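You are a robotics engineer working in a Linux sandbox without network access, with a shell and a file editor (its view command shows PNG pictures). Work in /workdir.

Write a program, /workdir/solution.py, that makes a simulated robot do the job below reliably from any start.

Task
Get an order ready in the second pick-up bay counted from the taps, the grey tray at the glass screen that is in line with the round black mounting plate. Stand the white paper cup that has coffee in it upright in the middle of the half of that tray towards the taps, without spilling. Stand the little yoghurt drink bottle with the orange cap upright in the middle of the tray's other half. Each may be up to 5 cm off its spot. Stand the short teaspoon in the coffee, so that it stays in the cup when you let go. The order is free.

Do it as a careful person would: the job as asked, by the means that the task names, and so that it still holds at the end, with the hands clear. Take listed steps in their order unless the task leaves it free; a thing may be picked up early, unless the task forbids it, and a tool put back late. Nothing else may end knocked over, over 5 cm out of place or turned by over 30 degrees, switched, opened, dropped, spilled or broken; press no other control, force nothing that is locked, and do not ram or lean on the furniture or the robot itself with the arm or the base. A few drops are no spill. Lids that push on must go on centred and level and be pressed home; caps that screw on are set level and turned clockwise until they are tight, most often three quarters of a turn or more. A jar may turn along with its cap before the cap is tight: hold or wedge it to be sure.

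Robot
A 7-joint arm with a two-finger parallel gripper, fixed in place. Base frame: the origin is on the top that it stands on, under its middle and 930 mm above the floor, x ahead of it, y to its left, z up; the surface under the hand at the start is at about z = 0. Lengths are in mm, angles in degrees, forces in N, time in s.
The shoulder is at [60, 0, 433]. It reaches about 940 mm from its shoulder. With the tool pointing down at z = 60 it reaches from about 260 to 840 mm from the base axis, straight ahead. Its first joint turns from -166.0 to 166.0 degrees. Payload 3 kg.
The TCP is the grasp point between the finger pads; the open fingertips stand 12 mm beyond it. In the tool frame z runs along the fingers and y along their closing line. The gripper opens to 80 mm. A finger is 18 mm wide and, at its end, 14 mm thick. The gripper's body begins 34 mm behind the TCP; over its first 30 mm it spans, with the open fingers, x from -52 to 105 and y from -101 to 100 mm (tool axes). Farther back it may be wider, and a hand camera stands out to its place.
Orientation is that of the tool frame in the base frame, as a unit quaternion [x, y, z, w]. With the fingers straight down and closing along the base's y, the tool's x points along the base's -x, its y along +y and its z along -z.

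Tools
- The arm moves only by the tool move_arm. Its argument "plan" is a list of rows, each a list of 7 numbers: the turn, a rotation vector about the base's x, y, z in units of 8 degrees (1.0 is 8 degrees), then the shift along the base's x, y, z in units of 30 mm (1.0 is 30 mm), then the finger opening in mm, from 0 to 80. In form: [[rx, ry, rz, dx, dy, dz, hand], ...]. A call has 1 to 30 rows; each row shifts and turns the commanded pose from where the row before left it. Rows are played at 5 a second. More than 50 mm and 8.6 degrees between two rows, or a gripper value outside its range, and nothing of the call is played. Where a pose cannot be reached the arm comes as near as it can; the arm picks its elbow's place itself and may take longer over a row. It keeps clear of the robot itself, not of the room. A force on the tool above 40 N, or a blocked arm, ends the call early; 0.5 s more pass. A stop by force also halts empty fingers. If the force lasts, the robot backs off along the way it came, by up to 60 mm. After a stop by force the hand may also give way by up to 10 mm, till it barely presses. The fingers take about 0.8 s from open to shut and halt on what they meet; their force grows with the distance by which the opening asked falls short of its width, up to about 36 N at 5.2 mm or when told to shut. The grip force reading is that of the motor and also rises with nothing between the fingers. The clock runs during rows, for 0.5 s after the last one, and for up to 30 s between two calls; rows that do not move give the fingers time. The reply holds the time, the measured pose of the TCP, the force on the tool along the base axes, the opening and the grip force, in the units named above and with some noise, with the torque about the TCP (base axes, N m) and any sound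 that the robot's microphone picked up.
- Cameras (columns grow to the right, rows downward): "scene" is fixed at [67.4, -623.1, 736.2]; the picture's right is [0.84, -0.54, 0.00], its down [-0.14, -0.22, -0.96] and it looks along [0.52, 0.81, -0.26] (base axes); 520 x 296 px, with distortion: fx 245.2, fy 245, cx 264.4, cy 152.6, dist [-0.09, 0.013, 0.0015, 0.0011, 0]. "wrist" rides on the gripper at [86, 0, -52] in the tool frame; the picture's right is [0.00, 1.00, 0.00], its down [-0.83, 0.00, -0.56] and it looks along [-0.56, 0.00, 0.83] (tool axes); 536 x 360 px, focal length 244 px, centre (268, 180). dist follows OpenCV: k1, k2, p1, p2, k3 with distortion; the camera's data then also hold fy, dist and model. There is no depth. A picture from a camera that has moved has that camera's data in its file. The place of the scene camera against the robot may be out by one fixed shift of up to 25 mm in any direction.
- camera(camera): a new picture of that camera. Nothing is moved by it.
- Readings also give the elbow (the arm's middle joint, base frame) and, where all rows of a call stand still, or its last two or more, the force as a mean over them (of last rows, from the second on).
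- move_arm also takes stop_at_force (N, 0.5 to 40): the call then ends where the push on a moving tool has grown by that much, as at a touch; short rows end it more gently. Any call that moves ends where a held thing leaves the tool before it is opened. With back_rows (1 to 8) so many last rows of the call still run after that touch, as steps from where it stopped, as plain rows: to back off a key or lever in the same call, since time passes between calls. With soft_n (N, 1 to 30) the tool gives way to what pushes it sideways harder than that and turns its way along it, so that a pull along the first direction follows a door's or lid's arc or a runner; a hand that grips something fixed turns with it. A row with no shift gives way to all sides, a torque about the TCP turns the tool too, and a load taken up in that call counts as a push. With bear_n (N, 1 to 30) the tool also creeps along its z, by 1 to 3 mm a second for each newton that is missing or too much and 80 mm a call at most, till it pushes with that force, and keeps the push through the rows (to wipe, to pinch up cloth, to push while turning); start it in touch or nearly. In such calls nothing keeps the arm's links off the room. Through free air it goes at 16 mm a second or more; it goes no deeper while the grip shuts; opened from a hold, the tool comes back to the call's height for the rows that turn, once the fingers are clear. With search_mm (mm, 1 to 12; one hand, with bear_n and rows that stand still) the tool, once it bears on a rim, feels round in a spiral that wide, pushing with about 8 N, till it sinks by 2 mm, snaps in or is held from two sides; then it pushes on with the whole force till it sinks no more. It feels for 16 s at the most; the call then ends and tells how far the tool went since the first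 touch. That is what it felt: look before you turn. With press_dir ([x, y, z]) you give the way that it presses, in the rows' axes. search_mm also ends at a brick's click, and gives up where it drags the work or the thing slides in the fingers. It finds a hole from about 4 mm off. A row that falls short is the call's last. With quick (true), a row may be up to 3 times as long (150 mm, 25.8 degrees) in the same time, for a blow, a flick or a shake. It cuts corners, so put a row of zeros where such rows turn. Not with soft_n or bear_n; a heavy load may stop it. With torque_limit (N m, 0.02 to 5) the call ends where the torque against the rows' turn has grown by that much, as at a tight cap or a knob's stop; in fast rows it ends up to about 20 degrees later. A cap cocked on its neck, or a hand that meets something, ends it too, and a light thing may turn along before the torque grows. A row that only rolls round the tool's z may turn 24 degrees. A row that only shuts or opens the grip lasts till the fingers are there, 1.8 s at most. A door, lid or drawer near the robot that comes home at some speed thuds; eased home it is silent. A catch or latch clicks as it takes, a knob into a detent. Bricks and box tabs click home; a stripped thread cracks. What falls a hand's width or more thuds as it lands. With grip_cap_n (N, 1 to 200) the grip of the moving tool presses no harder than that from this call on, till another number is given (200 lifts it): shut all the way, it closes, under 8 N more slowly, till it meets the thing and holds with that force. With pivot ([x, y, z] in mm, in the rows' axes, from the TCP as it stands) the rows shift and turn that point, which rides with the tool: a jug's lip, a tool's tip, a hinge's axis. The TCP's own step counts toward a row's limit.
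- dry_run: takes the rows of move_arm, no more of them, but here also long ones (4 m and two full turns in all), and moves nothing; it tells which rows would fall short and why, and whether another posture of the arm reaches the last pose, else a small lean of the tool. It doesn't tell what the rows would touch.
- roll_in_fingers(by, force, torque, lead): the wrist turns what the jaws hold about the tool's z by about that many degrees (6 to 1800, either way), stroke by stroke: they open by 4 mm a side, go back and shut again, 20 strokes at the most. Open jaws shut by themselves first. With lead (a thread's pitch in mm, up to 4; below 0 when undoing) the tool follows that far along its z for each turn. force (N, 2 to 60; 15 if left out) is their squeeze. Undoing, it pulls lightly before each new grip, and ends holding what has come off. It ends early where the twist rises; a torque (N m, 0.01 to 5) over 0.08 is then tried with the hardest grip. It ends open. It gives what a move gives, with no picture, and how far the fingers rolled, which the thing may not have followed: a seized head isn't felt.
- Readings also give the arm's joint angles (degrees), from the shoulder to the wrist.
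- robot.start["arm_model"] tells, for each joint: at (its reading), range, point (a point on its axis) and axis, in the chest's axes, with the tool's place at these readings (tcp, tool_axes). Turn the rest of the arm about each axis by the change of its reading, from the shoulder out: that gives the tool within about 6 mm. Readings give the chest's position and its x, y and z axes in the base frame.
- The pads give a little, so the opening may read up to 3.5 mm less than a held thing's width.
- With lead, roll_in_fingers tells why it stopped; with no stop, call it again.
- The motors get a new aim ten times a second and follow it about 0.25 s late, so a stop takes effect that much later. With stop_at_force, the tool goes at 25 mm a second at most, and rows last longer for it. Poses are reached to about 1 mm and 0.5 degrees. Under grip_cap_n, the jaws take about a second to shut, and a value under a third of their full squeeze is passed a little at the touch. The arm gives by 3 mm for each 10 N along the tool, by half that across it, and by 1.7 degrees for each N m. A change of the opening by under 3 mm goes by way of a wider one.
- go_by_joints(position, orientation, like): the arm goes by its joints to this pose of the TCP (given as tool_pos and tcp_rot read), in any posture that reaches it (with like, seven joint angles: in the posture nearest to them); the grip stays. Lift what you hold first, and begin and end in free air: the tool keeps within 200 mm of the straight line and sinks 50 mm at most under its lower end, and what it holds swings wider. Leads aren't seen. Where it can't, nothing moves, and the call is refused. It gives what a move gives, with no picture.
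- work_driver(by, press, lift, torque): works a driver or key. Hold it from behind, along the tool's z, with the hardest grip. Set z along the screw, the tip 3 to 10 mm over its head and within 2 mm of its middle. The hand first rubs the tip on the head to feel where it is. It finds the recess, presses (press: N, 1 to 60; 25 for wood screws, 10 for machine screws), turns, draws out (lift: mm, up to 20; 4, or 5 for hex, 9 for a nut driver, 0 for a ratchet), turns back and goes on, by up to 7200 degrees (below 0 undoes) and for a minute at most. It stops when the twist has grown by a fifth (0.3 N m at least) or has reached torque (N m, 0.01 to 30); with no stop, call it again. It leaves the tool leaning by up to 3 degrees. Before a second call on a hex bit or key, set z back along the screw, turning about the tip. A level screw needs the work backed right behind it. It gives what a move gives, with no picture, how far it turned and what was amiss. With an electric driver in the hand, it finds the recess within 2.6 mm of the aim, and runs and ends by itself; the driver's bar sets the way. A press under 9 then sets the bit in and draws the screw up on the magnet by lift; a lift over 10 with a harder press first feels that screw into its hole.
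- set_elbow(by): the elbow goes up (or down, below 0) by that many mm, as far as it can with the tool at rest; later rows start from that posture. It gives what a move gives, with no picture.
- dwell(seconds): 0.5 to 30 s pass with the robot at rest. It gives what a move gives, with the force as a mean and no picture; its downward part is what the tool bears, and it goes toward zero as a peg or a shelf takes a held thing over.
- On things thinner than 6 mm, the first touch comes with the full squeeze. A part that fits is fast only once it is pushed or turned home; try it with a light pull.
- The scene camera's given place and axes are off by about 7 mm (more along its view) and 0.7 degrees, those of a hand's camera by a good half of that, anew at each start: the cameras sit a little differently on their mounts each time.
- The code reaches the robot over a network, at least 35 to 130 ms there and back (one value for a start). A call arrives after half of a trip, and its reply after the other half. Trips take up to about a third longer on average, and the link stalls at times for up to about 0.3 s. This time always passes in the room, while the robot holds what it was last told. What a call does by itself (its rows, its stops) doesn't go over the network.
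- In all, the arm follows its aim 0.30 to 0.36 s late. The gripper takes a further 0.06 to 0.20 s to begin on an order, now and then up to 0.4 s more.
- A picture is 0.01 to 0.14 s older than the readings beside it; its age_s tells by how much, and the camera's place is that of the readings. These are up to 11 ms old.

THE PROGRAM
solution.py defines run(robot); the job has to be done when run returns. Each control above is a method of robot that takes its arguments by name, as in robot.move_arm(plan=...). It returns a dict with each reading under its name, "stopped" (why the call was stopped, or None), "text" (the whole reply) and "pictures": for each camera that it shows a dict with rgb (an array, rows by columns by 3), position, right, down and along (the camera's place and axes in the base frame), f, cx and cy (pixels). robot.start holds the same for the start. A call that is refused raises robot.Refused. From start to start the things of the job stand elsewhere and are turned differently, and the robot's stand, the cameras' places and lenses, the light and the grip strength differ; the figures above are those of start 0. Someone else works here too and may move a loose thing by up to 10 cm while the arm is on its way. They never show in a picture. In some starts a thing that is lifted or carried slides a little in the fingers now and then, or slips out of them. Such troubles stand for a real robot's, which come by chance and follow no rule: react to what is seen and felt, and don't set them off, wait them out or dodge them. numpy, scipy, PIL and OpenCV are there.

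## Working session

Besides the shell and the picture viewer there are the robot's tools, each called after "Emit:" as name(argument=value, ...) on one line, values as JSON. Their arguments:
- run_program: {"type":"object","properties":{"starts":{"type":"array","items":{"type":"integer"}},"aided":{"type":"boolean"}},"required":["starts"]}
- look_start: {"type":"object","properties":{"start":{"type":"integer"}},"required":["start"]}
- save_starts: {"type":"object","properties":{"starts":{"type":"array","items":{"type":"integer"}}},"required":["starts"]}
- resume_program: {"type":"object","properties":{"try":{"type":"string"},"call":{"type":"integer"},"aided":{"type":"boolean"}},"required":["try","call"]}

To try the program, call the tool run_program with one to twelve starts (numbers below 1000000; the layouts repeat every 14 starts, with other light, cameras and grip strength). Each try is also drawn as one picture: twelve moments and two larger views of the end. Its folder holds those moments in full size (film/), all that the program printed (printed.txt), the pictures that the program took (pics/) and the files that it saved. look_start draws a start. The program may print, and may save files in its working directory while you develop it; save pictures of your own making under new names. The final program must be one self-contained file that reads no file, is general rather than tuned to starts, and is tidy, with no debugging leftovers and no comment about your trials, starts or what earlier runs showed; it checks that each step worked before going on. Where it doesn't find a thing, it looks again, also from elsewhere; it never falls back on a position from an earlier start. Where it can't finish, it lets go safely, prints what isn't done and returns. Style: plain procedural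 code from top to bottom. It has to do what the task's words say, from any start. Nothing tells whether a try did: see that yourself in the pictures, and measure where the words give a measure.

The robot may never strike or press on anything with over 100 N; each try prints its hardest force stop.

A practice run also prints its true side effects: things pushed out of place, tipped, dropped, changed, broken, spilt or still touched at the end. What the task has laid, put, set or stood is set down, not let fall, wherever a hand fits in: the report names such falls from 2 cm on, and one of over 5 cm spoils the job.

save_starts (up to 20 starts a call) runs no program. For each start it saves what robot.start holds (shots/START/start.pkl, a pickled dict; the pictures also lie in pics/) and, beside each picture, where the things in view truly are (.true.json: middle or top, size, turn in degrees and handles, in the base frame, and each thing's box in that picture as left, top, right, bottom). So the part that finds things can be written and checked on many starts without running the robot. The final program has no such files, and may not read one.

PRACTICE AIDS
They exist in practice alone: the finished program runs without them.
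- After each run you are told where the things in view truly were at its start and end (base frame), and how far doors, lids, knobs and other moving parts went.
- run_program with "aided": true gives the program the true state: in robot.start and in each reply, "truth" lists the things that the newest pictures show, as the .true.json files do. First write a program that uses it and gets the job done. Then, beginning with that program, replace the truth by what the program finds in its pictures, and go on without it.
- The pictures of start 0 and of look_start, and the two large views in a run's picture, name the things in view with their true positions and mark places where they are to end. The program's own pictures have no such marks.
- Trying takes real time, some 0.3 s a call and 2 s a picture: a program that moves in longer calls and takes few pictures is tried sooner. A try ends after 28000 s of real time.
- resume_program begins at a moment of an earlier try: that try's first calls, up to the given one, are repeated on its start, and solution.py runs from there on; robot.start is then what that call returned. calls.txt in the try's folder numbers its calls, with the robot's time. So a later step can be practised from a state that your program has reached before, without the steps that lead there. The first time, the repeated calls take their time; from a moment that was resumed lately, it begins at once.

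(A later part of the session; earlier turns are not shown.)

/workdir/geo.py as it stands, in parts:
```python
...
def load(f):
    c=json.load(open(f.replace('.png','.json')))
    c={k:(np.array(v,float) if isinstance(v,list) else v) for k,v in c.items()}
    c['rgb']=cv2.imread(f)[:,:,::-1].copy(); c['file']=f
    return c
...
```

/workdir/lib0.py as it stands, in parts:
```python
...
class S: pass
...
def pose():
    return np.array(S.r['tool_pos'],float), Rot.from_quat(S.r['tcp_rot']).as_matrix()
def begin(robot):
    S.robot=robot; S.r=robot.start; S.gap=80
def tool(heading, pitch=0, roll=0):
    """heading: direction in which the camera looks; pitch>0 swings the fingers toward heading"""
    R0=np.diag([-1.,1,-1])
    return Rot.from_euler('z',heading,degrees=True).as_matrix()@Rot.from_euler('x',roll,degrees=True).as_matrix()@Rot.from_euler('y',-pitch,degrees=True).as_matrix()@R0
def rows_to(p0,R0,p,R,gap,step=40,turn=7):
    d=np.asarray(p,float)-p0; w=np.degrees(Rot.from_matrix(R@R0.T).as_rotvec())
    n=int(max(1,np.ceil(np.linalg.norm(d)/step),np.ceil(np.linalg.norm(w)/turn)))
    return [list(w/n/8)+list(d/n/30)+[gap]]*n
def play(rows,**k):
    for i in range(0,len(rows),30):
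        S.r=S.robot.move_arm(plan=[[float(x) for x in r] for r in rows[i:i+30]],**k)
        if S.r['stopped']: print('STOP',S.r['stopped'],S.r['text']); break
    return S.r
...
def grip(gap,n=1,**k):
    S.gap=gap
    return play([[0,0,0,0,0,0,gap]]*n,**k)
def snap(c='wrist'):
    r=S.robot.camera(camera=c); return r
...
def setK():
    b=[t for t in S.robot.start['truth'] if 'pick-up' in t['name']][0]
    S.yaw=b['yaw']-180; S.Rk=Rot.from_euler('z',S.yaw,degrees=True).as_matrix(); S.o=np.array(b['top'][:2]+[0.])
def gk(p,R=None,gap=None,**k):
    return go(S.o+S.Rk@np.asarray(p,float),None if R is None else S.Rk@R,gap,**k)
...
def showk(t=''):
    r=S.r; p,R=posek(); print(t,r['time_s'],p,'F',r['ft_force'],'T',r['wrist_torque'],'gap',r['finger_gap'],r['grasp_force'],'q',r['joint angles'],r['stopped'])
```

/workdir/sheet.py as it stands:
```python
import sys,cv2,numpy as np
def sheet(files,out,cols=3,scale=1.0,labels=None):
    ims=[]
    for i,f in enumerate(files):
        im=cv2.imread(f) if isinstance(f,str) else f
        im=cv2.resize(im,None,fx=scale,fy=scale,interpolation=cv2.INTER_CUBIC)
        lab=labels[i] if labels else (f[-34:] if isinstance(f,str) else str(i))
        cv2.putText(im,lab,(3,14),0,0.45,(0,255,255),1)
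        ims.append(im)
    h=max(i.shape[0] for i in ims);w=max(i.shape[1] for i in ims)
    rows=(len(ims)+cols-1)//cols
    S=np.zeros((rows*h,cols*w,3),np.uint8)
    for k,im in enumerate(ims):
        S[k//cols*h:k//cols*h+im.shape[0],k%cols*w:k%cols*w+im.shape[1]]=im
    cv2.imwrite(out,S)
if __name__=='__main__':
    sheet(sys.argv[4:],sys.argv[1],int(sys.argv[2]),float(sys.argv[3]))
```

View /workdir/tmp/a.png

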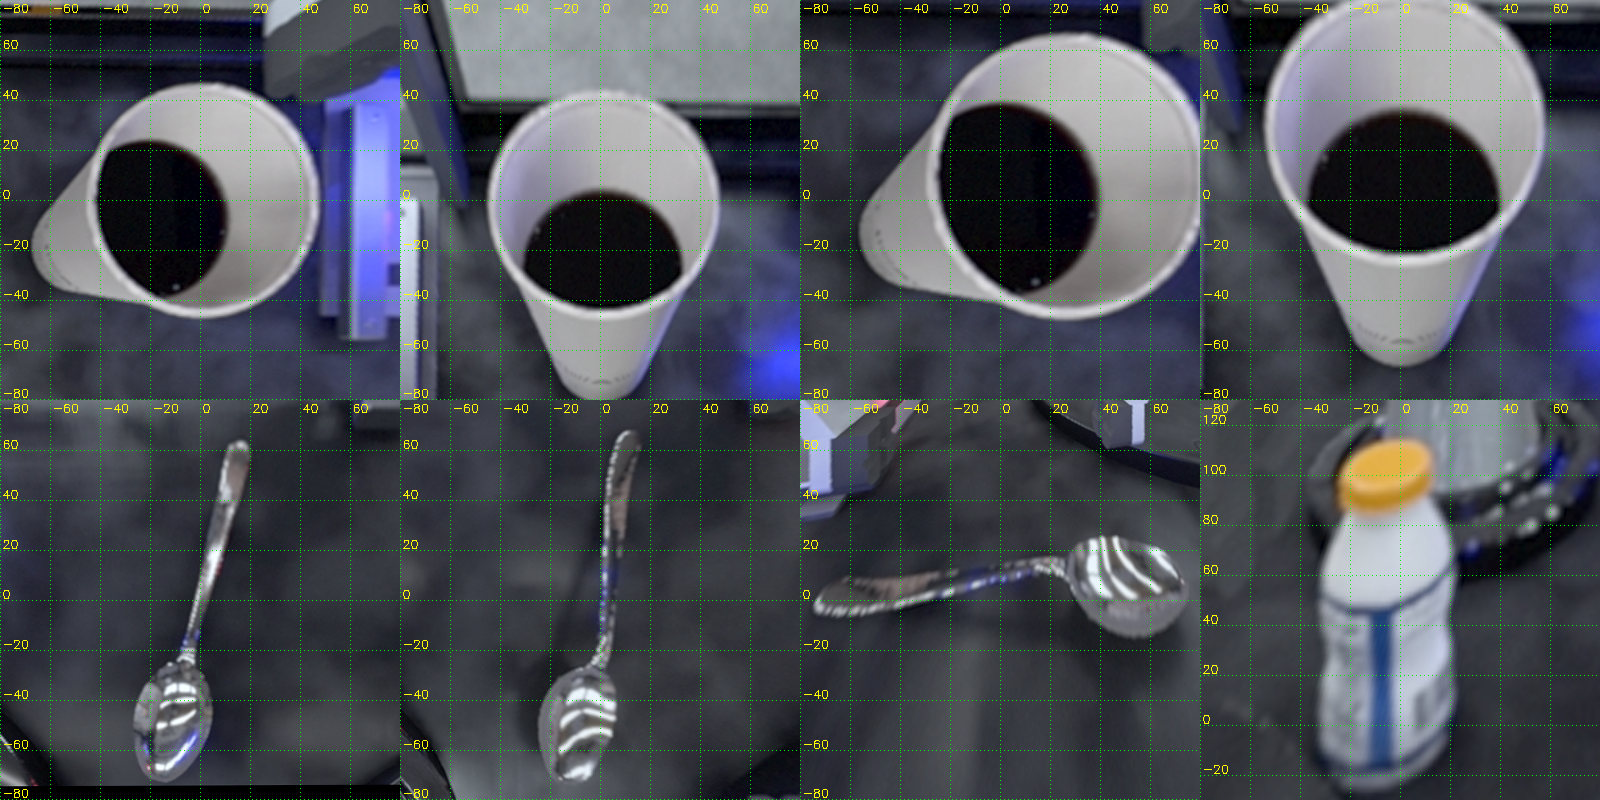

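```bash
cd /workdir; cat > e3.py <<'E'
def run(robot):
    begin(robot); setK(); D=[]
    def rec(t): D.append((t,S.r['time_s'],S.r['joint angles'],S.r['tool_pos'],S.r['tcp_rot'],S.r['elbow']))
    def steps(p,R,n):
        p0,R0=pose(); rows=rows_to(p0,R0,S.o+S.Rk@np.array(p,float),S.Rk@R,80,20,4)
        for i in range(0,len(rows),n): play(rows[i:i+n]); rec('m')
    rec('s')
    steps([100,-200,300],tool(90,0),2)
    for i in range(3): grip(80,10); rec('still')
    steps([450,-150,260],tool(45,25),2)
    for i in range(3): grip(80,10); rec('still')
    steps([620,-120,200],tool(45,25),2)
    steps([450,-150,260],tool(45,25),2)
    steps([47,-80,220],tool(90,25),2)
    steps([-100,-200,260],tool(90,45),2)
    steps([-100,-200,260],tool(90,-30),2)
    steps([100,-200,300],tool(90,0),2)
    print(S.r['joint angles'])
    for by in (-60,-60,120):
        S.r=robot.set_elbow(by=by); rec('elbow'); print(S.r['text'][:400])
    for like in ([30,0,30,130,0,40,0],[80,0,-40,130,0,40,0],[50,0,0,130,0,40,0]):
        p,R=pose(); t=S.r['time_s']
        S.r=robot.go_by_joints(position=list(p+[10,0,0]),orientation=list(Rot.from_matrix(R).as_quat()),like=like); rec('gbj'); print(like,S.r['time_s']-t,S.r['joint angles'],S.r['tool_pos'],p+[10,0,0])
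        grip(80,10); rec('still'); print(S.r['joint angles'])
    print(S.r['text'])
    for d in ([50,0,0],[0,-100,0],[100,-200,0]):
        p,R=pose(); t=S.r['time_s']
        S.r=robot.go_by_joints(position=list(p+d),orientation=list(Rot.from_matrix(R).as_quat()),like=S.r['joint angles']); print(d,S.r['time_s']-t,S.r['joint angles'],S.r['tool_pos'],p+d)
    print(S.r['text'])
    print(robot.dry_run(plan=[[0,0,0,5,0,0,80],[0,0,0,15,0,0,80]]))
    pickle.dump((robot.start['arm_model'],D),open('joints.pkl','wb'))
E
cat lib0.py e3.py > solution.py
```

```text
(no output)
```

Emit:
run_program(starts=[11], aided=true)

```text
start 11: the program ran to its end; ended at 104 s after 76 calls; force stops 0; side effects: none; picture: runs/009_start11/film.png
truly, at the start (base frame, mm): large paper cup middle [915.0, -47.0, 55.0], turned -26.0 degrees; second pick-up bay top [471.0, 512.0, 4.0], turned 135.0 degrees; yoghurt drink middle [643.0, 313.0, 52.0], turned -27.0 degrees; teaspoon middle [421.0, 361.0, 9.0], turned -147.0 degrees; lid middle [643.0, 313.0, 102.0], turned -27.0 degrees; clear plastic cup middle [509.0, 110.0, 85.0], turned -135.0 degrees; clear plastic cup middle [509.0, 110.0, 77.0], turned -68.0 degrees; second hatch shutter middle [533.0, 573.0, 79.0], slid to 0.0 (shut 0.0, open 158.0); clear plastic cup middle [509.0, 110.0, 69.0], turned 0.0 degrees; clear plastic cup middle [509.0, 110.0, 61.0], turned 67.0 degrees
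truly, at the end (base frame, mm): 
truly, parts that move: second hatch shutter slides from 0 (shut) to 158 (open) mm: 0 at the start, 0 to 0 on the way, 0 at the end
.6]
chest position: [0.0, 0.1, 433.0]
chest axes: [[1.0, 0.0, 0.0], [0.0, 1.0, 0.0], [0.0, 0.0, 1.0]]
time_s: 83.0
tool_pos: [402.0, 299.9, 300.8]
tcp_rot: [-0.38, 0.925, -0.001, 0.001]
ft_force: [-0.6, -0.6, 0.1]
wrist_torque: [0.0, 0.02, 0.04]
finger_gap: 80.0
grasp_force: 0.0
joint angles: [145.1, 16.3, -102.5, 144.0, 24.0, 42.1, -20.8]
elbow: [44.9, 108.1, 743.6]
chest position: [0.0, 0.1, 433.0]
chest axes: [[1.0, 0.0, 0.0], [0.0, 1.0, 0.0], [0.0, 0.0, 1.0]]
[30, 0, 30, 130, 0, 40, 0] 4.299999999999997 [29.1, -2.8, 11.4, 143.4, 0.5, 39.3, -4.4] [412.1, 299.9, 300.8] [412.  299.9 300.8]
[29.1, -2.8, 11.4, 143.4, 0.5, 39.3, -4.4]
[80, 0, -40, 130, 0, 40, 0] 2.4000000000000057 [68.4, -1.8, -28.8, 142.0, -1.7, 39.6, -3.6] [421.9, 299.7, 301.0] [422.  300.1 300.8]
[68.4, -1.8, -28.8, 142.0, -1.7, 39.6, -3.6]
[50, 0, 0, 130, 0, 40, 0] 1.7000000000000028 [67.9, -0.6, -29.1, 140.6, -0.8, 39.9, -5.1] [431.9, 299.2, 300.9] [432.  299.6 301. ]
[67.9, -0.6, -29.1, 140.6, -0.8, 39.9, -5.1]
time_s: 99.3
tool_pos: [431.7, 299.3, 300.9]
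tcp_rot: [-0.379, 0.926, -0.002, 0.001]
ft_force: [-0.4, -0.2, 0.6]
mean force: [0.01, 0.02, -0.03]
wrist_torque: [-0.03, -0.02, 0.04]
finger_gap: 80.0
grasp_force: 0.0
joint angles: [67.9, -0.6, -29.1, 140.6, -0.8, 39.9, -5.1]
elbow: [124.4, 48.7, 749.4]
joints allow a turn about the tool's z of: [120.0, -200.0]
chest position: [0.0, 0.1, 433.0]
chest axes: [[1.0, 0.0, 0.0], [0.0, 1.0, 0.0], [0.0, 0.0, 1.0]]
[50, 0, 0] 1.2000000000000028 [65.0, 6.3, -29.7, 132.8, 4.4, 41.9, -12.3] [481.8, 299.3, 301.0] [481.7 299.3 300.9]
[0, -100, 0] 1.2999999999999972 [58.8, -2.6, -33.6, 142.7, -2.5, 39.4, -17.4] [482.2, 198.9, 301.2] [481.8 199.3 301. ]
[100, -200, 0] 2.5 [31.2, 7.1, -31.4, 132.0, 5.3, 41.9, -48.3] [581.8, -0.9, 301.1] [582.2  -1.1 301.2]
time_s: 104.3
tool_pos: [581.8, -0.9, 301.1]
tcp_rot: [-0.379, 0.926, -0.002, 0.001]
ft_force: [-0.6, 0.2, 0.0]
wrist_torque: [0.01, 0.03, -0.02]
finger_gap: 80.0
grasp_force: 0.1
joint angles: [31.2, 7.1, -31.4, 132.0, 5.3, 41.9, -48.3]
elbow: [173.3, 22.1, 738.5]
chest position: [0.0, 0.1, 433.0]
chest axes: [[1.0, 0.0, 0.0], [0.0, 1.0, 0.0], [0.0, 0.0, 1.0]]
{'stopped': None, 'text': 'would fall short: row 2 (row 2: the arm is stretched; short by 319.0 mm and 0.0 degrees; no clear posture reaches the last pose from here)', 'would fall short': 'row 2 (row 2: the arm is stretched; short by 319.0 mm and 0.0 degrees; no clear posture reaches the last pose from here)', 'truth': [], 'pictures': {}}
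```

```bash
cd /workdir; head -40 runs/009_start11/printed.txt | grep -E "joint ang|^elbow|^\[" ; cat > kin.py <<'E'
import numpy as np
from scipy.spatial.transform import Rotation as Rot
class Arm:
    def __init__(s,m):
        s.q0=np.radians(m['at']); s.P=np.array(m['point'])+[0,0,433]; s.A=np.array(m['axis']); s.A/=np.linalg.norm(s.A,axis=1)[:,None]
        s.tcp=np.array(m['tcp'])+[0,0,433]; s.R=np.array(m['tool_axes']).T; s.lim=np.radians(m['range'])
    def fk(s,q):
        R=np.eye(3);t=np.zeros(3);P=[];A=[]
        for i in range(7):
            P.append(R@s.P[i]+t);A.append(R@s.A[i])
            Ri=Rot.from_rotvec(s.A[i]*(q[i]-s.q0[i])).as_matrix()
            t=t+R@(s.P[i]-Ri@s.P[i]);R=R@Ri
        p=R@s.tcp+t;P=np.array(P);A=np.array(A)
        return p,R@s.R,P,np.vstack([np.cross(A,p-P).T,A.T])
E
python3 - <<'E'
import pickle
from kin import *
np.set_printoptions(precision=1,suppress=True,linewidth=170)
m,D=pickle.load(open('runs/009_start11/joints.pkl','rb')); a=Arm(m)
pq=None
for t,ts,q,p,r,e in D[:64]:
    q=np.radians(q); f,R,P,J=a.fk(q)
    s=''
    if pq is not None:
        n=np.linalg.svd(a.fk((q+pq)/2)[3])[2][-1]; n*=np.sign(n[0]); s=f'{n*10} null {np.degrees(n@(q-pq)):.2f} of {np.degrees(np.linalg.norm(q-pq)):.1f}'
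    print(t,np.degrees(q),np.round(np.linalg.norm(f-p),1),s); pq=q
E
```

```text
[146.9, 14.2, -104.4, 144.1, 21.0, 41.4, -18.6]
joint angles: [136.8, 37.2, -95.1, 141.5, 48.3, 53.8, -37.7]
elbow: [-18.9, 185.2, 688.3]
joint angles: [134.2, 53.1, -95.2, 139.8, 61.0, 65.6, -45.6]
elbow: [-52.7, 237.1, 628.6]
joint angles: [145.1, 16.3, -102.5, 144.0, 24.0, 42.1, -20.8]
elbow: [44.9, 108.1, 743.6]
[30, 0, 30, 130, 0, 40, 0] 4.299999999999997 [29.1, -2.8, 11.4, 143.4, 0.5, 39.3, -4.4] [412.1, 299.9, 300.8] [412.  299.9 300.8]
[29.1, -2.8, 11.4, 143.4, 0.5, 39.3, -4.4]
[80, 0, -40, 130, 0, 40, 0] 2.4000000000000057 [68.4, -1.8, -28.8, 142.0, -1.7, 39.6, -3.6] [421.9, 299.7, 301.0] [422.  300.1 300.8]
[68.4, -1.8, -28.8, 142.0, -1.7, 39.6, -3.6]
[50, 0, 0, 130, 0, 40, 0] 1.7000000000000028 [67.9, -0.6, -29.1, 140.6, -0.8, 39.9, -5.1] [431.9, 299.2, 300.9] [432.  299.6 301. ]
[67.9, -0.6, -29.1, 140.6, -0.8, 39.9, -5.1]
s [ 43.2  -6.1   3.9 137.6   0.6  48.5  46.8] 0.3 
m [ 43.1  -6.    3.2 139.    0.5  47.   38.3] 0.6 [ 7.   0.  -7.   0.  -1.  -0.   0.7] null -0.20 of 8.8
m [ 42.9  -5.7   2.4 140.4   0.4  45.3  30.1] 0.4 [ 7.   0.  -7.   0.  -1.  -0.   0.7] null -0.17 of 8.5
m [ 42.7  -5.4   1.7 141.7   0.3  43.7  21.8] 0.4 [ 7.   0.  -7.   0.  -1.  -0.   0.7] null -0.23 of 8.6
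m [ 42.5  -5.1   0.9 143.    0.3  42.1  13.2] 0.3 [ 7.   0.  -7.   0.  -0.9 -0.   0.7] null -0.17 of 8.9
m [ 42.3  -4.6   0.1 144.    0.2  40.5   4.7] 0.5 [ 7.   0.  -7.   0.  -0.9 -0.   0.7] null -0.13 of 8.8
m [ 42.   -4.1  -0.6 145.3   0.1  38.8  -3.5] 0.5 [ 7.  -0.  -7.1  0.  -0.8 -0.   0.6] null -0.21 of 8.5
still [ 42.   -4.2  -0.6 145.3   0.1  38.8  -3.4] 0.2 [ 7.  -0.  -7.1  0.  -0.8 -0.   0.6] null 0.01 of 0.1
still [ 42.   -4.2  -0.6 145.3   0.1  38.8  -3.4] 0.2 [ 7.  -0.  -7.1  0.  -0.8 -0.   0.6] null 0.00 of 0.0
still [ 42.   -4.2  -0.6 145.3   0.1  38.8  -3.4] 0.2 [ 7.  -0.  -7.1  0.  -0.8 -0.   0.6] null 0.00 of 0.0
m [ 39.3  -3.   -2.6 145.6  -1.6  34.6  -1.9] 0.4 [ 7.  -0.  -7.1 -0.  -0.7  0.   0.5] null -0.28 of 6.0
m [ 36.7  -1.3  -4.6 145.3  -3.1  30.4  -0.6] 0.9 [ 7.  -0.  -7.1 -0.  -0.5  0.   0.4] null -0.30 of 5.9
m [ 34.3   0.9  -6.5 144.4  -4.   26.4   1. ] 0.4 [ 7.1 -0.  -7.1 -0.  -0.   0.   0. ] null -0.34 of 5.9
m [ 32.2   3.6  -8.3 143.   -4.3  22.4   2.4] 0.9 [ 7.1  0.  -7.   0.   0.6 -0.  -0.5] null -0.29 of 5.9
m [ 30.1   6.8  -9.9 141.   -3.8  18.5   3.3] 1.2 [ 7.   0.1 -6.8  0.   1.6 -0.  -1.2] null -0.36 of 6.1
m [ 28.3  10.3 -11.5 138.   -3.4  15.6   5.1] 0.5 [ 6.8  0.2 -6.4  0.   2.8 -0.1 -2.1] null -0.38 of 6.2
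m [ 26.2  14.  -12.4 135.   -1.6  12.1   5.7] 0.6 [ 6.3  0.3 -5.8  0.   4.2 -0.1 -3.1] null -0.12 of 6.6
m [ 23.8  18.  -12.7 131.2   0.8   9.3   6.4] 0.3 [ 5.5  0.3 -4.9  0.   5.4 -0.  -4.1] null -0.03 of 7.1
m [ 20.9  22.1 -12.2 126.8   3.2   7.1   7.1] 1.1 [ 4.7  0.4 -3.9 -0.   6.3  0.1 -4.8] null -0.22 of 7.5
still [ 21.   22.1 -12.3 126.9   3.2   7.    7.1] 0.7 [ 4.3  0.4 -3.5 -0.1  6.6  0.1 -5.1] null 0.08 of 0.2
still [ 21.   22.1 -12.3 126.9   3.2   7.    7.1] 0.7 [ 4.2  0.4 -3.5 -0.1  6.6  0.1 -5.1] null 0.00 of 0.0
still [ 21.   22.1 -12.3 126.9   3.2   7.    7.1] 0.7 [ 4.2  0.4 -3.5 -0.1  6.6  0.1 -5.1] null 0.00 of 0.0
m [ 15.5  26.6  -8.9 121.2   4.9   8.    3.3] 0.6 [ 4.1  0.3 -3.4 -0.1  6.7  0.1 -5.1] null -0.10 of 10.6
m [ 11.   31.2  -6.5 115.1   5.9   9.2   0.3] 0.9 [ 3.9  0.3 -3.3 -0.1  6.9  0.2 -5.2] null -0.07 of 9.8
m [  7.3  36.3  -4.7 108.3   6.4  10.9  -2.2] 0.5 [ 3.7  0.2 -3.3 -0.2  7.   0.2 -5.2] null -0.07 of 9.9
m [  4.9  41.4  -4.1 101.    6.4  12.9  -3.4] 0.9 [ 3.6  0.2 -3.3 -0.2  7.1  0.2 -5.1] null -0.19 of 9.5
m [ 3.  46.8 -3.9 92.9  7.8 15.6 -6. ] 1.1 [ 3.6  0.2 -3.5 -0.2  7.1  0.3 -4.9] null 1.87 of 10.7
m [  5.6  41.4  -4.8 101.1   7.6  12.6  -4.3] 0.7 [ 3.6  0.2 -3.5 -0.2  7.1  0.3 -4.9] null -0.12 of 10.8
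m [  8.7  36.3  -6.1 108.5   7.3  10.4  -2.1] 0.7 [ 3.6  0.3 -3.3 -0.2  7.1  0.3 -5.1] null -0.13 of 10.1
m [ 11.8  31.4  -7.3 115.3   7.    8.8   0. ] 0.7 [ 3.7  0.3 -3.2 -0.2  7.   0.3 -5.2] null -0.08 of 9.4
m [ 16.5  26.7  -9.8 121.3   5.9   7.7   3.1] 1.0 [ 3.8  0.3 -3.2 -0.2  6.9  0.2 -5.2] null -0.04 of 9.9
m [ 21.4  22.2 -12.6 127.2   4.2   6.5   6.3] 1.0 [ 4.   0.4 -3.3 -0.1  6.8  0.2 -5.2] null -0.16 of 10.1
m [ 23.9  20.4 -11.9 130.7   3.1   4.6   6.3] 0.8 [ 4.1  0.3 -3.2 -0.1  6.7  0.1 -5.2] null -0.06 of 5.2
m [ 26.   19.1 -10.6 133.6   2.2   2.7   6.1] 0.6 [ 3.9  0.3 -2.9 -0.1  6.9  0.1 -5.4] null -0.14 of 4.5
m [ 27.8  18.1  -9.  136.    1.4   1.2   5.5] 0.4 [ 3.6  0.2 -2.5 -0.   7.   0.  -5.6] null -0.02 of 4.0
m [ 30.5  17.4  -8.2 137.9   0.4   0.    5.7] 0.7 [ 3.3  0.2 -2.2 -0.   7.2  0.  -5.7] null -0.12 of 3.8
m [ 33.6  17.2  -7.5 139.3  -0.5  -1.3   6. ] 0.4 [ 3.   0.1 -1.7  0.   7.3 -0.  -5.9] null -0.03 of 3.8
m [ 36.9  17.2  -7.  140.2  -1.3  -2.2   6.4] 0.1 [ 2.6  0.1 -1.3  0.   7.4 -0.  -6. ] null -0.04 of 3.7
m [ 40.3  17.6  -6.5 140.6  -2.   -3.    6.8] 0.5 [ 2.3  0.1 -0.9  0.   7.5 -0.  -6.1] null -0.04 of 3.7
m [ 43.3  18.2  -5.7 140.4  -2.6  -3.4   6.9] 0.4 [ 2.   0.  -0.6  0.1  7.6 -0.  -6.2] null 0.03 of 3.3
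m [ 46.3  19.1  -5.  139.7  -3.2  -3.6   7. ] 0.6 [ 1.8  0.  -0.4  0.1  7.6 -0.  -6.2] null -0.00 of 3.3
m [ 49.2  20.4  -4.  138.4  -3.8  -3.6   7. ] 0.4 [ 1.7  0.  -0.4  0.1  7.6 -0.1 -6.3] null 0.00 of 3.6
m [ 50.7  21.1  -3.7 137.5  -4.1  -3.5   7.1] 0.7 [ 1.7  0.  -0.4  0.1  7.6 -0.1 -6.3] null -0.05 of 1.9
m [ 62.5  18.7 -11.6 143.6  -2.  -10.8   9.7] 0.3 [ 0.4 -0.   1.   0.1  7.6 -0.  -6.4] null -0.35 of 17.6
m [ 77.   17.5 -20.1 148.8   5.6 -17.7   8.7] 0.4 [ 2.3  0.2 -3.7  0.  -6.7  0.   6. ] null 0.89 of 20.4
m [ 88.1  16.9 -24.  152.6  15.5 -23.5   6.1] 0.2 [ 4.1  0.4 -5.3  0.2 -5.3  0.2  5.1] null -0.01 of 17.1
m [ 96.9  16.8 -24.8 155.4  25.7 -29.7   3.5] 0.6 [ 5.2  0.6 -6.1  0.4 -4.1  0.4  4.3] null -0.39 of 15.3
m [121.6  20.2 -42.9 158.3  25.5 -32.4  13.6] 0.7 [ 5.4  1.  -6.2  0.5 -3.7  0.7  4.2] null 29.05 of 32.7
m [125.8  15.7 -47.6 156.8  29.6 -20.8   6.5] 0.4 [ 4.7  1.2 -5.6  0.6 -4.6  0.7  4.8] null -0.50 of 16.2
m [135.1  14.1 -57.8 154.   35.2  -7.6  -0.4] 0.4 [ 2.7  0.5 -3.9  0.8 -6.5  0.2  5.8] null -1.15 of 21.3
m [144.2  15.6 -69.1 151.1  34.3   5.6  -0.7] 0.5 [ 0.9  1.   0.4 -0.9  7.7  0.7 -6.1] null 1.27 of 19.9
m [145.6  16.5 -73.5 147.3  31.1  18.1   0.4] 0.4 [ 2.3  2.5 -1.2 -0.8  7.4  1.4 -5.4] null 0.11 of 14.3
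m [142.5  17.9 -72.9 142.7  30.3  30.   -0.3] 0.7 [ 2.9  3.4 -2.3 -0.6  6.9  1.7 -4.9] null 1.58 of 13.3
m [137.1  19.4 -70.  137.7  29.3  41.2  -0.6] 0.6 [ 3.7  3.9 -3.4 -0.6  6.1  1.9 -4.3] null -0.46 of 13.8
m [130.2  22.2 -65.5 132.   29.8  52.6  -1.9] 1.0 [ 4.3  4.  -4.4 -0.5  5.3  2.  -3.7] null -0.58 of 15.5
m [123.3  25.7 -61.2 125.9  30.7  63.6  -3.5] 0.4 [ 4.7  4.  -5.1 -0.4  4.6  2.  -3.3] null -0.58 of 15.5
m [116.7  29.9 -57.2 119.2  31.2  74.6  -4.4] 0.5 [ 4.8  3.9 -5.5 -0.4  4.2  2.1 -3. ] null -0.65 of 15.6
m [113.7  31.9 -55.3 116.1  31.5  79.7  -4.8] 0.3 [ 4.8  3.9 -5.7 -0.4  4.   2.1 -2.9] null -0.31 of 7.2
m [117.3  27.6 -60.8 122.4  29.   72.5  -6.8] 0.3 [ 4.8  4.  -5.7 -0.4  4.   2.1 -3. ] null 0.96 of 12.8
m [121.2  23.1 -66.9 128.3  26.2  65.3  -8.6] 0.1 [ 4.6  4.2 -5.3 -0.4  4.3  2.  -3.3] null 0.85 of 13.1
m [126.2  17.3 -74.4 134.2  21.4  56.8  -8.8] 0.4 [ 4.3  4.5 -4.7 -0.4  4.8  1.7 -3.6] null -0.89 of 15.7
m [134.2  12.8 -85.9 138.7  17.2  50.   -9.8] 0.5 [ 3.   5.  -3.2 -0.4  5.9  1.5 -4.4] null 0.52 of 17.4
m [144.3  13.  -99.8 142.6  18.5  44.1 -14.6] 0.5 [ 1.5 -5.  -1.6  0.4 -6.6 -1.5  4.9] null 1.51 of 19.2
m [ 146.9   14.2 -104.4  144.1   21.    41.4  -18.6] 0.4 [ 4.  -3.9 -4.2  0.4 -5.7 -1.3  4.1] null -0.20 of 7.8
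```

```bash
cd /workdir; cat >> lib0.py <<'E'
def truthk(name):
    r=snap('scene'); T=list(r.get('truth') or [])
    r=snap('wrist'); T+=list(r.get('truth') or [])
    for t in T:
        if t['name']==name and (name!='large paper cup' or t['tilt']<90):
            c=S.Rk.T@(np.array(t['centre'])-S.o); print('  truth',name,c,'yaw',t['yaw']-S.yaw,'tilt',t['tilt'],t['foot_top_z']); return c,t['yaw']-S.yaw
    print('  truth',name,None)
def pinch(az,th,side):
    a=np.radians(az); er=np.array([np.cos(a),np.sin(a),0]); t=side*np.cross([0,0,1],er); s=np.radians(7)
    w=-np.cos(s)*np.array([0,0,1.])-np.sin(s)*er; th=np.radians(th)
    z=np.cos(th)*w+np.sin(th)*t; x=np.sin(th)*w-np.cos(th)*t
    return er,np.array([x,np.cross(z,x),z]).T
E
cat > e4.py <<'E'
def run(robot):
    begin(robot); setK()
    gk([200,-150,260],tool(90,10)); c,_=truthk('large paper cup')
    er,R=pinch(0,30,1); p=np.array([c[0],c[1],97])+er*41.5
    gk(p-70*R[:,2],R,40); showk('pre'); c2,_=truthk('large paper cup')
    if np.linalg.norm(c2-c)>3:
        p=np.array([c2[0],c2[1],97])+er*41.5; gk(p-70*R[:,2])
    gk(p,R,stop_at_force=5); showk('in'); grip(40,3); print(S.r.get('mean force')); truthk('large paper cup')
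    grip(0,2); showk('shut'); grip(0,3); print(S.r.get('mean force')); truthk('large paper cup')
    gk(p+[0,-10,15],R,step=5); showk('lift'); grip(0,5); print(S.r.get('mean force')); truthk('large paper cup')
    gk(p+[0,-40,40],R,step=10); showk('lift'); truthk('large paper cup')
    t=np.array([52,-12,101])+er*41.5
    gk(t+[0,-40,36],R,step=20); showk('carry'); truthk('large paper cup')
    gk(t+[0,0,14],R,step=10); showk('over'); truthk('large paper cup')
    for k in range(10):
        gk(t+[0,0,12-2*k],R); grip(0,3); showk('down'); print(S.r.get('mean force'))
        if S.r['mean force'][2]>2: break
    truthk('large paper cup')
    grip(30,2); showk('open'); truthk('large paper cup')
    gk(t-60*R[:,2],R,step=10); truthk('large paper cup')
    gk([100,-150,260],tool(90,0)); b,_=truthk('yoghurt drink')
    R=tool(90,35); p=np.array([b[0],b[1],99])
    gk(p+[0,0,120],R,60); gk(p-50*R[:,2],R); b2,_=truthk('yoghurt drink')
    if np.linalg.norm(b2-b)>3:
        p=np.array([b2[0],b2[1],99]); gk(p-50*R[:,2])
    gk(p,R,stop_at_force=5); grip(0,2); showk('shut'); truthk('yoghurt drink')
    gk(p+[0,0,40],R,step=10); grip(0,3); showk('lift'); print(S.r.get('mean force')); truthk('yoghurt drink')
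    t=np.array([-55,-10,103])
    gk(t+[0,-80,36],R,step=20); gk(t+[0,0,14],R,step=15); showk('over'); truthk('yoghurt drink')
    gk(t-[0,0,6],R,stop_at_force=2); showk('down'); grip(46,2); gk(t-60*R[:,2],R,step=10); truthk('yoghurt drink')
    gk([0,-150,260],tool(90,0)); truthk('yoghurt drink'); truthk('large paper cup')
E
cat lib0.py e4.py > solution.py
```

```text
(no output)
```

Emit:
run_program(starts=[31], aided=true)

```text
start 31: the program crashed; ended at 3 s after 3 calls; force stops 0; side effects: none; picture: runs/010_start31/film.png
truly, at the start (base frame, mm): large paper cup middle [616.0, 316.0, 55.0], turned 172.0 degrees; second pick-up bay top [471.0, 512.0, 4.0], turned 135.0 degrees; yoghurt drink middle [407.0, 229.0, 52.0], turned 32.0 degrees; teaspoon middle [223.0, 524.0, 7.0], turned -148.0 degrees; lid middle [407.0, 229.0, 102.0], turned 32.0 degrees; clear plastic cup middle [509.0, 110.0, 85.0], turned -135.0 degrees; clear plastic cup middle [509.0, 110.0, 77.0], turned -68.0 degrees; clear plastic cup middle [509.0, 110.0, 69.0], turned 0.0 degrees; clear plastic cup middle [509.0, 110.0, 61.0], turned 67.0 degrees; second hatch shutter middle [533.0, 573.0, 79.0], slid to 0.0 (shut 0.0, open 158.0)
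truly, at the end (base frame, mm): 
truly, parts that move: second hatch shutter slides from 0 (shut) to 158 (open) mm: 0 at the start, 0 to 0 on the way, 0 at the end
  truth large paper cup None
Traceback (most recent call last):
  File "solution.py", line 61, in run
    gk([200,-150,260],tool(90,10)); c,_=truthk('large paper cup')
                                    ^^^
TypeError: cannot unpack non-iterable NoneType object
```

```bash
cd /workdir; python3 - <<'E'
import pickle
L=pickle.load(open('runs/008_start31/log.pkl','rb'))
for i,(r,c,T) in enumerate(L): print(i,sorted(set(t['name'][:12] for t in T)))
E
python3 sheet.py tmp/a.png 2 1 runs/010_start31/pics/00[1-9]*.png
```

```text
0 []
1 ['clear plasti', 'large paper ', 'lid', 'second hatch', 'second pick-', 'teaspoon', 'yoghurt drin']
2 []
3 ['large paper ', 'lid', 'second hatch', 'second pick-', 'teaspoon', 'yoghurt drin']
4 ['large paper ', 'lid', 'second hatch', 'second pick-', 'teaspoon', 'third hatch ', 'yoghurt drin']
5 ['large paper ', 'lid', 'second hatch', 'second pick-', 'teaspoon', 'third hatch ', 'yoghurt drin']
6 ['large paper ', 'lid', 'second hatch', 'second pick-', 'teaspoon', 'yoghurt drin']
7 ['large paper ', 'lid', 'second hatch', 'second pick-', 'teaspoon', 'yoghurt drin']
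8 []
9 ['clear plasti', 'first hatch ', 'large paper ', 'lid', 'second hatch', 'second pick-', 'teaspoon', 'yoghurt drin']
10 []
11 []
12 []
13 []
14 []
15 []
16 ['berry soda t', 'cold brew ta', 'iced tea tap', 'large paper ', 'oat milk tap', 'second pick-', 'teaspoon', 'yoghurt drin']
17 ['berry soda t', 'cold brew ta', 'iced tea tap', 'large paper ', 'oat milk tap', 'second pick-', 'teaspoon', 'yoghurt drin']
18 ['clear plasti', 'large paper ', 'lid', 'second pick-', 'teaspoon', 'yoghurt drin']
19 ['large paper ', 'lid', 'second hatch', 'teaspoon', 'yoghurt drin']
20 ['large paper ', 'lid', 'second hatch', 'teaspoon', 'yoghurt drin']
21 ['large paper ', 'lid', 'second hatch', 'second pick-', 'teaspoon', 'yoghurt drin']
22 ['large paper ', 'lid', 'second hatch', 'yoghurt drin']
23 ['large paper ', 'lid', 'second hatch', 'teaspoon', 'yoghurt drin']
24 ['large paper ', 'lid', 'second hatch', 'second pick-', 'teaspoon', 'yoghurt drin']
25 ['large paper ', 'lid', 'second hatch', 'teaspoon', 'yoghurt drin']
```

View /workdir/tmp/a.png

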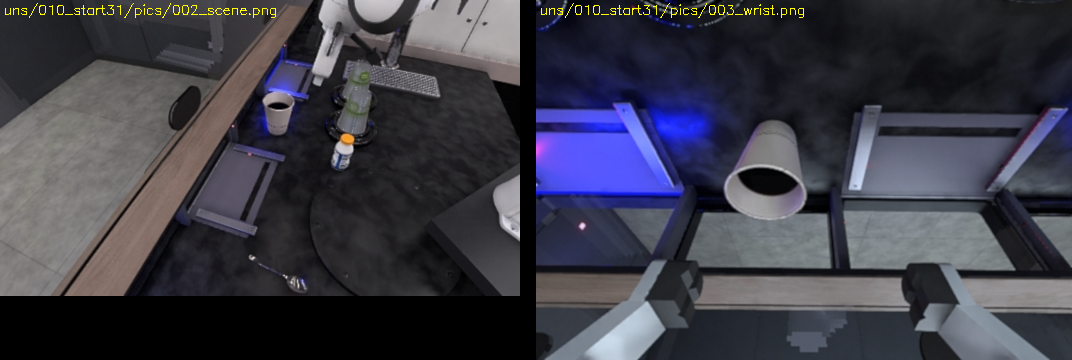

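```bash
cd /workdir; python3 - <<'E'
s=open('lib0.py').read()
s=s.replace("    print('  truth',name,None)\n","""    print('  truth',name,None)
    t=[t for t in S.robot.start['truth'] if t['name']==name][0]
    return S.Rk.T@(np.array(t['centre'])-S.o),t['yaw']-S.yaw
""")
open('lib0.py','w').write(s)
E
cat lib0.py e4.py > solution.py
```

```text
(no output)
```

Emit:
run_program(starts=[31], aided=true)

```text
start 31: the program ran to its end; ended at 75 s after 80 calls; force stops 0; side effects: none; picture: runs/011_start31/film.png
truly, at the start (base frame, mm): large paper cup middle [616.0, 316.0, 55.0], turned 172.0 degrees; second pick-up bay top [471.0, 512.0, 4.0], turned 135.0 degrees; yoghurt drink middle [407.0, 229.0, 52.0], turned 32.0 degrees; teaspoon middle [223.0, 524.0, 7.0], turned -148.0 degrees; lid middle [407.0, 229.0, 102.0], turned 32.0 degrees; clear plastic cup middle [509.0, 110.0, 85.0], turned -135.0 degrees; clear plastic cup middle [509.0, 110.0, 77.0], turned -68.0 degrees; clear plastic cup middle [509.0, 110.0, 69.0], turned 0.0 degrees; clear plastic cup middle [509.0, 110.0, 61.0], turned 67.0 degrees; second hatch shutter middle [533.0, 573.0, 79.0], slid to 0.0 (shut 0.0, open 158.0)
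truly, at the end (base frame, mm): large paper cup middle [502.0, 466.0, 59.0], turned 172.0 degrees; second pick-up bay top [471.0, 512.0, 4.0], turned 135.0 degrees; yoghurt drink middle [426.0, 546.0, 56.0], turned 32.0 degrees; teaspoon middle [223.0, 524.0, 7.0], turned -148.0 degrees; lid middle [426.0, 546.0, 106.0], turned 32.0 degrees; second hatch shutter middle [533.0, 573.0, 79.0], slid to 0.0 (shut 0.0, open 158.0); clear plastic cup middle [509.0, 110.0, 85.0], turned -135.0 degrees; clear plastic cup middle [509.0, 110.0, 77.0], turned -68.0 degrees; clear plastic cup middle [509.0, 110.0, 69.0], turned 0.0 degrees; clear plastic cup middle [509.0, 110.0, 61.0], turned 67.0 degrees
truly, parts that move: second hatch shutter slides from 0 (shut) to 158 (open) mm: 0 at the start, 0 to 0 on the way, 0 at the end
.45, 0.22, -2.6]
down 39.2 [ 93.3 -11.2 101.3] F [0.5, 0.3, -0.9] T [0.06, -0.04, 0.05] gap 2.7 25.2 q [18.4, 54.2, 35.6, 106.8, 71.2, -17.3, -84.3] None
[-0.07, 0.43, -0.82]
down 41.5 [ 93.8 -12.  101.2] F [-0.1, 0.7, 3.0] T [0.16, 0.03, 0.03] gap 2.7 25.1 q [16.6, 55.3, 37.7, 107.2, 69.1, -19.1, -84.0] None
[-0.22, 1.23, 3.58]
  truth large paper cup [ 54.4 -10.6  59. ] yaw 217.0 tilt 0 [4.0, 113.0]
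open 43.5 [ 93.9 -12.3 101.2] F [0.0, 0.5, -0.1] T [0.01, 0.0, 0.01] gap 30.5 0.1 q [16.5, 55.2, 37.7, 107.3, 69.1, -19.0, -83.9] None
  truth large paper cup [ 54.4 -10.6  59. ] yaw 217.0 tilt 0 [4.0, 113.0]
  truth large paper cup None
  truth yoghurt drink None
  truth yoghurt drink None
shut 57.5 [ 153.8 -246.    99.4] F [0.1, -0.1, -0.4] T [0.0, -0.01, 0.0] gap 33.0 25.5 q [106.9, 51.6, -54.7, 149.3, 148.5, 45.1, -117.3] None
  truth yoghurt drink None
lift 60.8 [ 154.9 -244.4  138.6] F [-0.5, -0.4, -1.3] T [-0.01, 0.01, 0.01] gap 33.0 25.4 q [111.4, 45.2, -61.4, 151.7, 142.8, 41.0, -116.4] None
[0.01, -0.28, -1.24]
  truth yoghurt drink None
over 66.6 [-55.6  -9.4 115.2] F [0.1, 0.0, -1.8] T [0.02, -0.03, -0.03] gap 33.0 25.1 q [95.6, 57.0, -32.9, 101.3, 117.2, 7.0, -77.1] None
  truth yoghurt drink [-55.2  -8.5  67. ] yaw 77.0 tilt 0 [16.0, 119.0]
STOP stopped in row 1: the force on the tool changed by as much as was asked; the commanded pose now lies on the row's line, as far along as the tool got time_s: 68.5
tool_pos: [425.6, 544.6, 103.6]
tcp_rot: [-0.364, 0.882, 0.115, 0.278]
ft_force: [0.5, 0.0, -1.6]
wrist_torque: [0.0, -0.02, -0.01]
finger_gap: 33.0
grasp_force: 25.1
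joint angles: [95.7, 58.9, -33.2, 100.1, 119.0, 7.5, -77.9]
elbow: [76.8, 307.0, 534.8]
joints allow a turn about the tool's z of: [260.0, -160.0]
chest position: [-0.0, -0.1, 433.1]
chest axes: [[1.0, 0.0, 0.0], [0.0, 1.0, 0.0], [0.0, 0.0, 1.0]]
stopped in row 1: the force on the tool changed by as much as was asked; the commanded pose now lies on the row's line, as far along as the tool got
down 68.5 [-55.2  -9.1 103.6] F [0.5, 0.0, -1.6] T [0.0, -0.02, -0.01] gap 33.0 25.1 q [95.7, 58.9, -33.2, 100.1, 119.0, 7.5, -77.9] stopped in row 1: the force on the tool changed by as much as was asked; the commanded pose now lies on the row's line, as far along as the tool got
  truth yoghurt drink [-55.9  -7.8  56. ] yaw 77.0 tilt 0 [4.0, 107.0]
  truth yoghurt drink [-55.9  -7.8  56. ] yaw 77.0 tilt 0 [4.0, 107.0]
  truth large paper cup [ 54.4 -10.6  59. ] yaw 217.0 tilt 0 [4.0, 113.0]
```

```bash
cd /workdir; head -42 runs/011_start31/printed.txt | cut -c1-170; python3 sheet.py tmp/a.png 4 .75 $(ls runs/011_start31/pics/*.png | sed -n '5,20p')
```

```text
  truth large paper cup None
pre 4.1 [292.5 -71.  155.8] F [1.2, -0.6, -0.6] T [0.0, 0.02, 0.02] gap 39.9 0.1 q [3.1, 38.1, 25.6, 118.1, 62.6, 2.8, -85.2] None
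  truth large paper cup None
in 7.9 [280.  -37.1  97.6] F [0.1, -1.3, -0.1] T [0.01, -0.01, 0.02] gap 39.9 0.1 q [5.8, 50.2, 26.2, 108.3, 61.2, -1.7, -85.5] None
[-0.08, 0.02, 0.13]
  truth large paper cup None
shut 11.1 [280.6 -37.6  97.4] F [0.0, -1.4, 0.2] T [0.0, 0.02, 0.04] gap 2.7 25.1 q [5.7, 50.2, 26.2, 108.3, 61.1, -1.6, -85.5] None
[-0.23, -0.86, -0.09]
  truth large paper cup None
lift 14.2 [283.4 -46.  113.3] F [-0.5, -0.8, -2.9] T [-0.06, -0.07, 0.01] gap 2.7 24.8 q [6.1, 46.6, 25.0, 111.2, 60.6, -0.3, -84.2] None
[-0.09, -0.14, -2.41]
  truth large paper cup None
lift 17.7 [283.2 -77.1 137.6] F [0.4, -0.5, -1.8] T [-0.08, -0.05, 0.02] gap 2.7 25.2 q [-0.9, 41.6, 30.9, 118.3, 63.9, -1.6, -88.2] None
  truth large paper cup None
carry 20.7 [ 93.6 -52.4 135.6] F [0.1, -0.2, -2.2] T [-0.07, -0.07, 0.02] gap 2.7 24.8 q [6.2, 51.2, 47.3, 119.4, 64.1, -24.6, -80.3] None
  truth large paper cup None
over 22.7 [ 92.6 -10.8 115.9] F [0.8, -0.5, -2.2] T [-0.05, -0.06, 0.01] gap 2.7 25.2 q [20.3, 51.1, 33.6, 107.9, 73.0, -15.7, -83.7] None
  truth large paper cup [52.3 -9.9 73. ] yaw 217.0 tilt 0 [18.0, 128.0]
down 25.2 [ 93.3 -11.5 112.7] F [0.3, 0.4, -3.0] T [-0.06, -0.09, 0.02] gap 2.7 24.9 q [16.7, 53.4, 37.6, 108.2, 69.7, -18.6, -83.5] None
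[-0.06, 0.0, -2.72]
down 27.6 [ 94.3 -12.4 110.9] F [-0.7, 0.2, -2.1] T [-0.09, -0.12, -0.02] gap 2.7 25.3 q [19.2, 52.1, 34.6, 107.8, 72.4, -16.3, -84.1] None
[-0.05, 0.16, -2.59]
down 29.9 [ 93.2 -12.6 109. ] F [-1.3, 0.0, -2.8] T [-0.09, -0.08, -0.02] gap 2.7 25.1 q [18.8, 52.7, 35.2, 107.7, 71.9, -16.8, -84.0] None
[0.07, 0.17, -2.62]
down 32.2 [ 94.5 -12.  107.1] F [-0.1, 0.3, -2.3] T [-0.12, -0.07, 0.01] gap 2.7 24.7 q [18.7, 53.0, 35.2, 107.5, 71.6, -16.9, -84.0] None
[-0.01, 0.02, -2.64]
down 34.5 [ 93.3 -12.4 105.5] F [0.4, -0.1, -2.5] T [-0.07, -0.06, -0.02] gap 2.7 24.9 q [15.8, 55.1, 38.7, 107.7, 68.9, -19.8, -83.4] None
[-0.32, -0.23, -2.55]
down 36.9 [ 92.6 -12.  102.6] F [-0.8, 0.2, -3.3] T [-0.08, -0.07, 0.02] gap 2.7 25.0 q [16.0, 55.5, 38.5, 107.5, 68.3, -19.8, -83.5] None
[0.45, 0.22, -2.6]
down 39.2 [ 93.3 -11.2 101.3] F [0.5, 0.3, -0.9] T [0.06, -0.04, 0.05] gap 2.7 25.2 q [18.4, 54.2, 35.6, 106.8, 71.2, -17.3, -84.3] None
[-0.07, 0.43, -0.82]
down 41.5 [ 93.8 -12.  101.2] F [-0.1, 0.7, 3.0] T [0.16, 0.03, 0.03] gap 2.7 25.1 q [16.6, 55.3, 37.7, 107.2, 69.1, -19.1, -84.0] None
[-0.22, 1.23, 3.58]
  truth large paper cup [ 54.4 -10.6  59. ] yaw 217.0 tilt 0 [4.0, 113.0]
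open 43.5 [ 93.9 -12.3 101.2] F [0.0, 0.5, -0.1] T [0.01, 0.0, 0.01] gap 30.5 0.1 q [16.5, 55.2, 37.7, 107.3, 69.1, -19.0, -83.9] None
  truth large paper cup [ 54.4 -10.6  59. ] yaw 217.0 tilt 0 [4.0, 113.0]
  truth large paper cup None
  truth yoghurt drink None
  truth yoghurt drink None
shut 57.5 [ 153.8 -246.    99.4] F [0.1, -0.1, -0.4] T [0.0, -0.01, 0.0] gap 33.0 25.5 q [106.9, 51.6, -54.7, 149.3, 148.5, 45.1, -117.3] None
  truth yoghurt drink None
```

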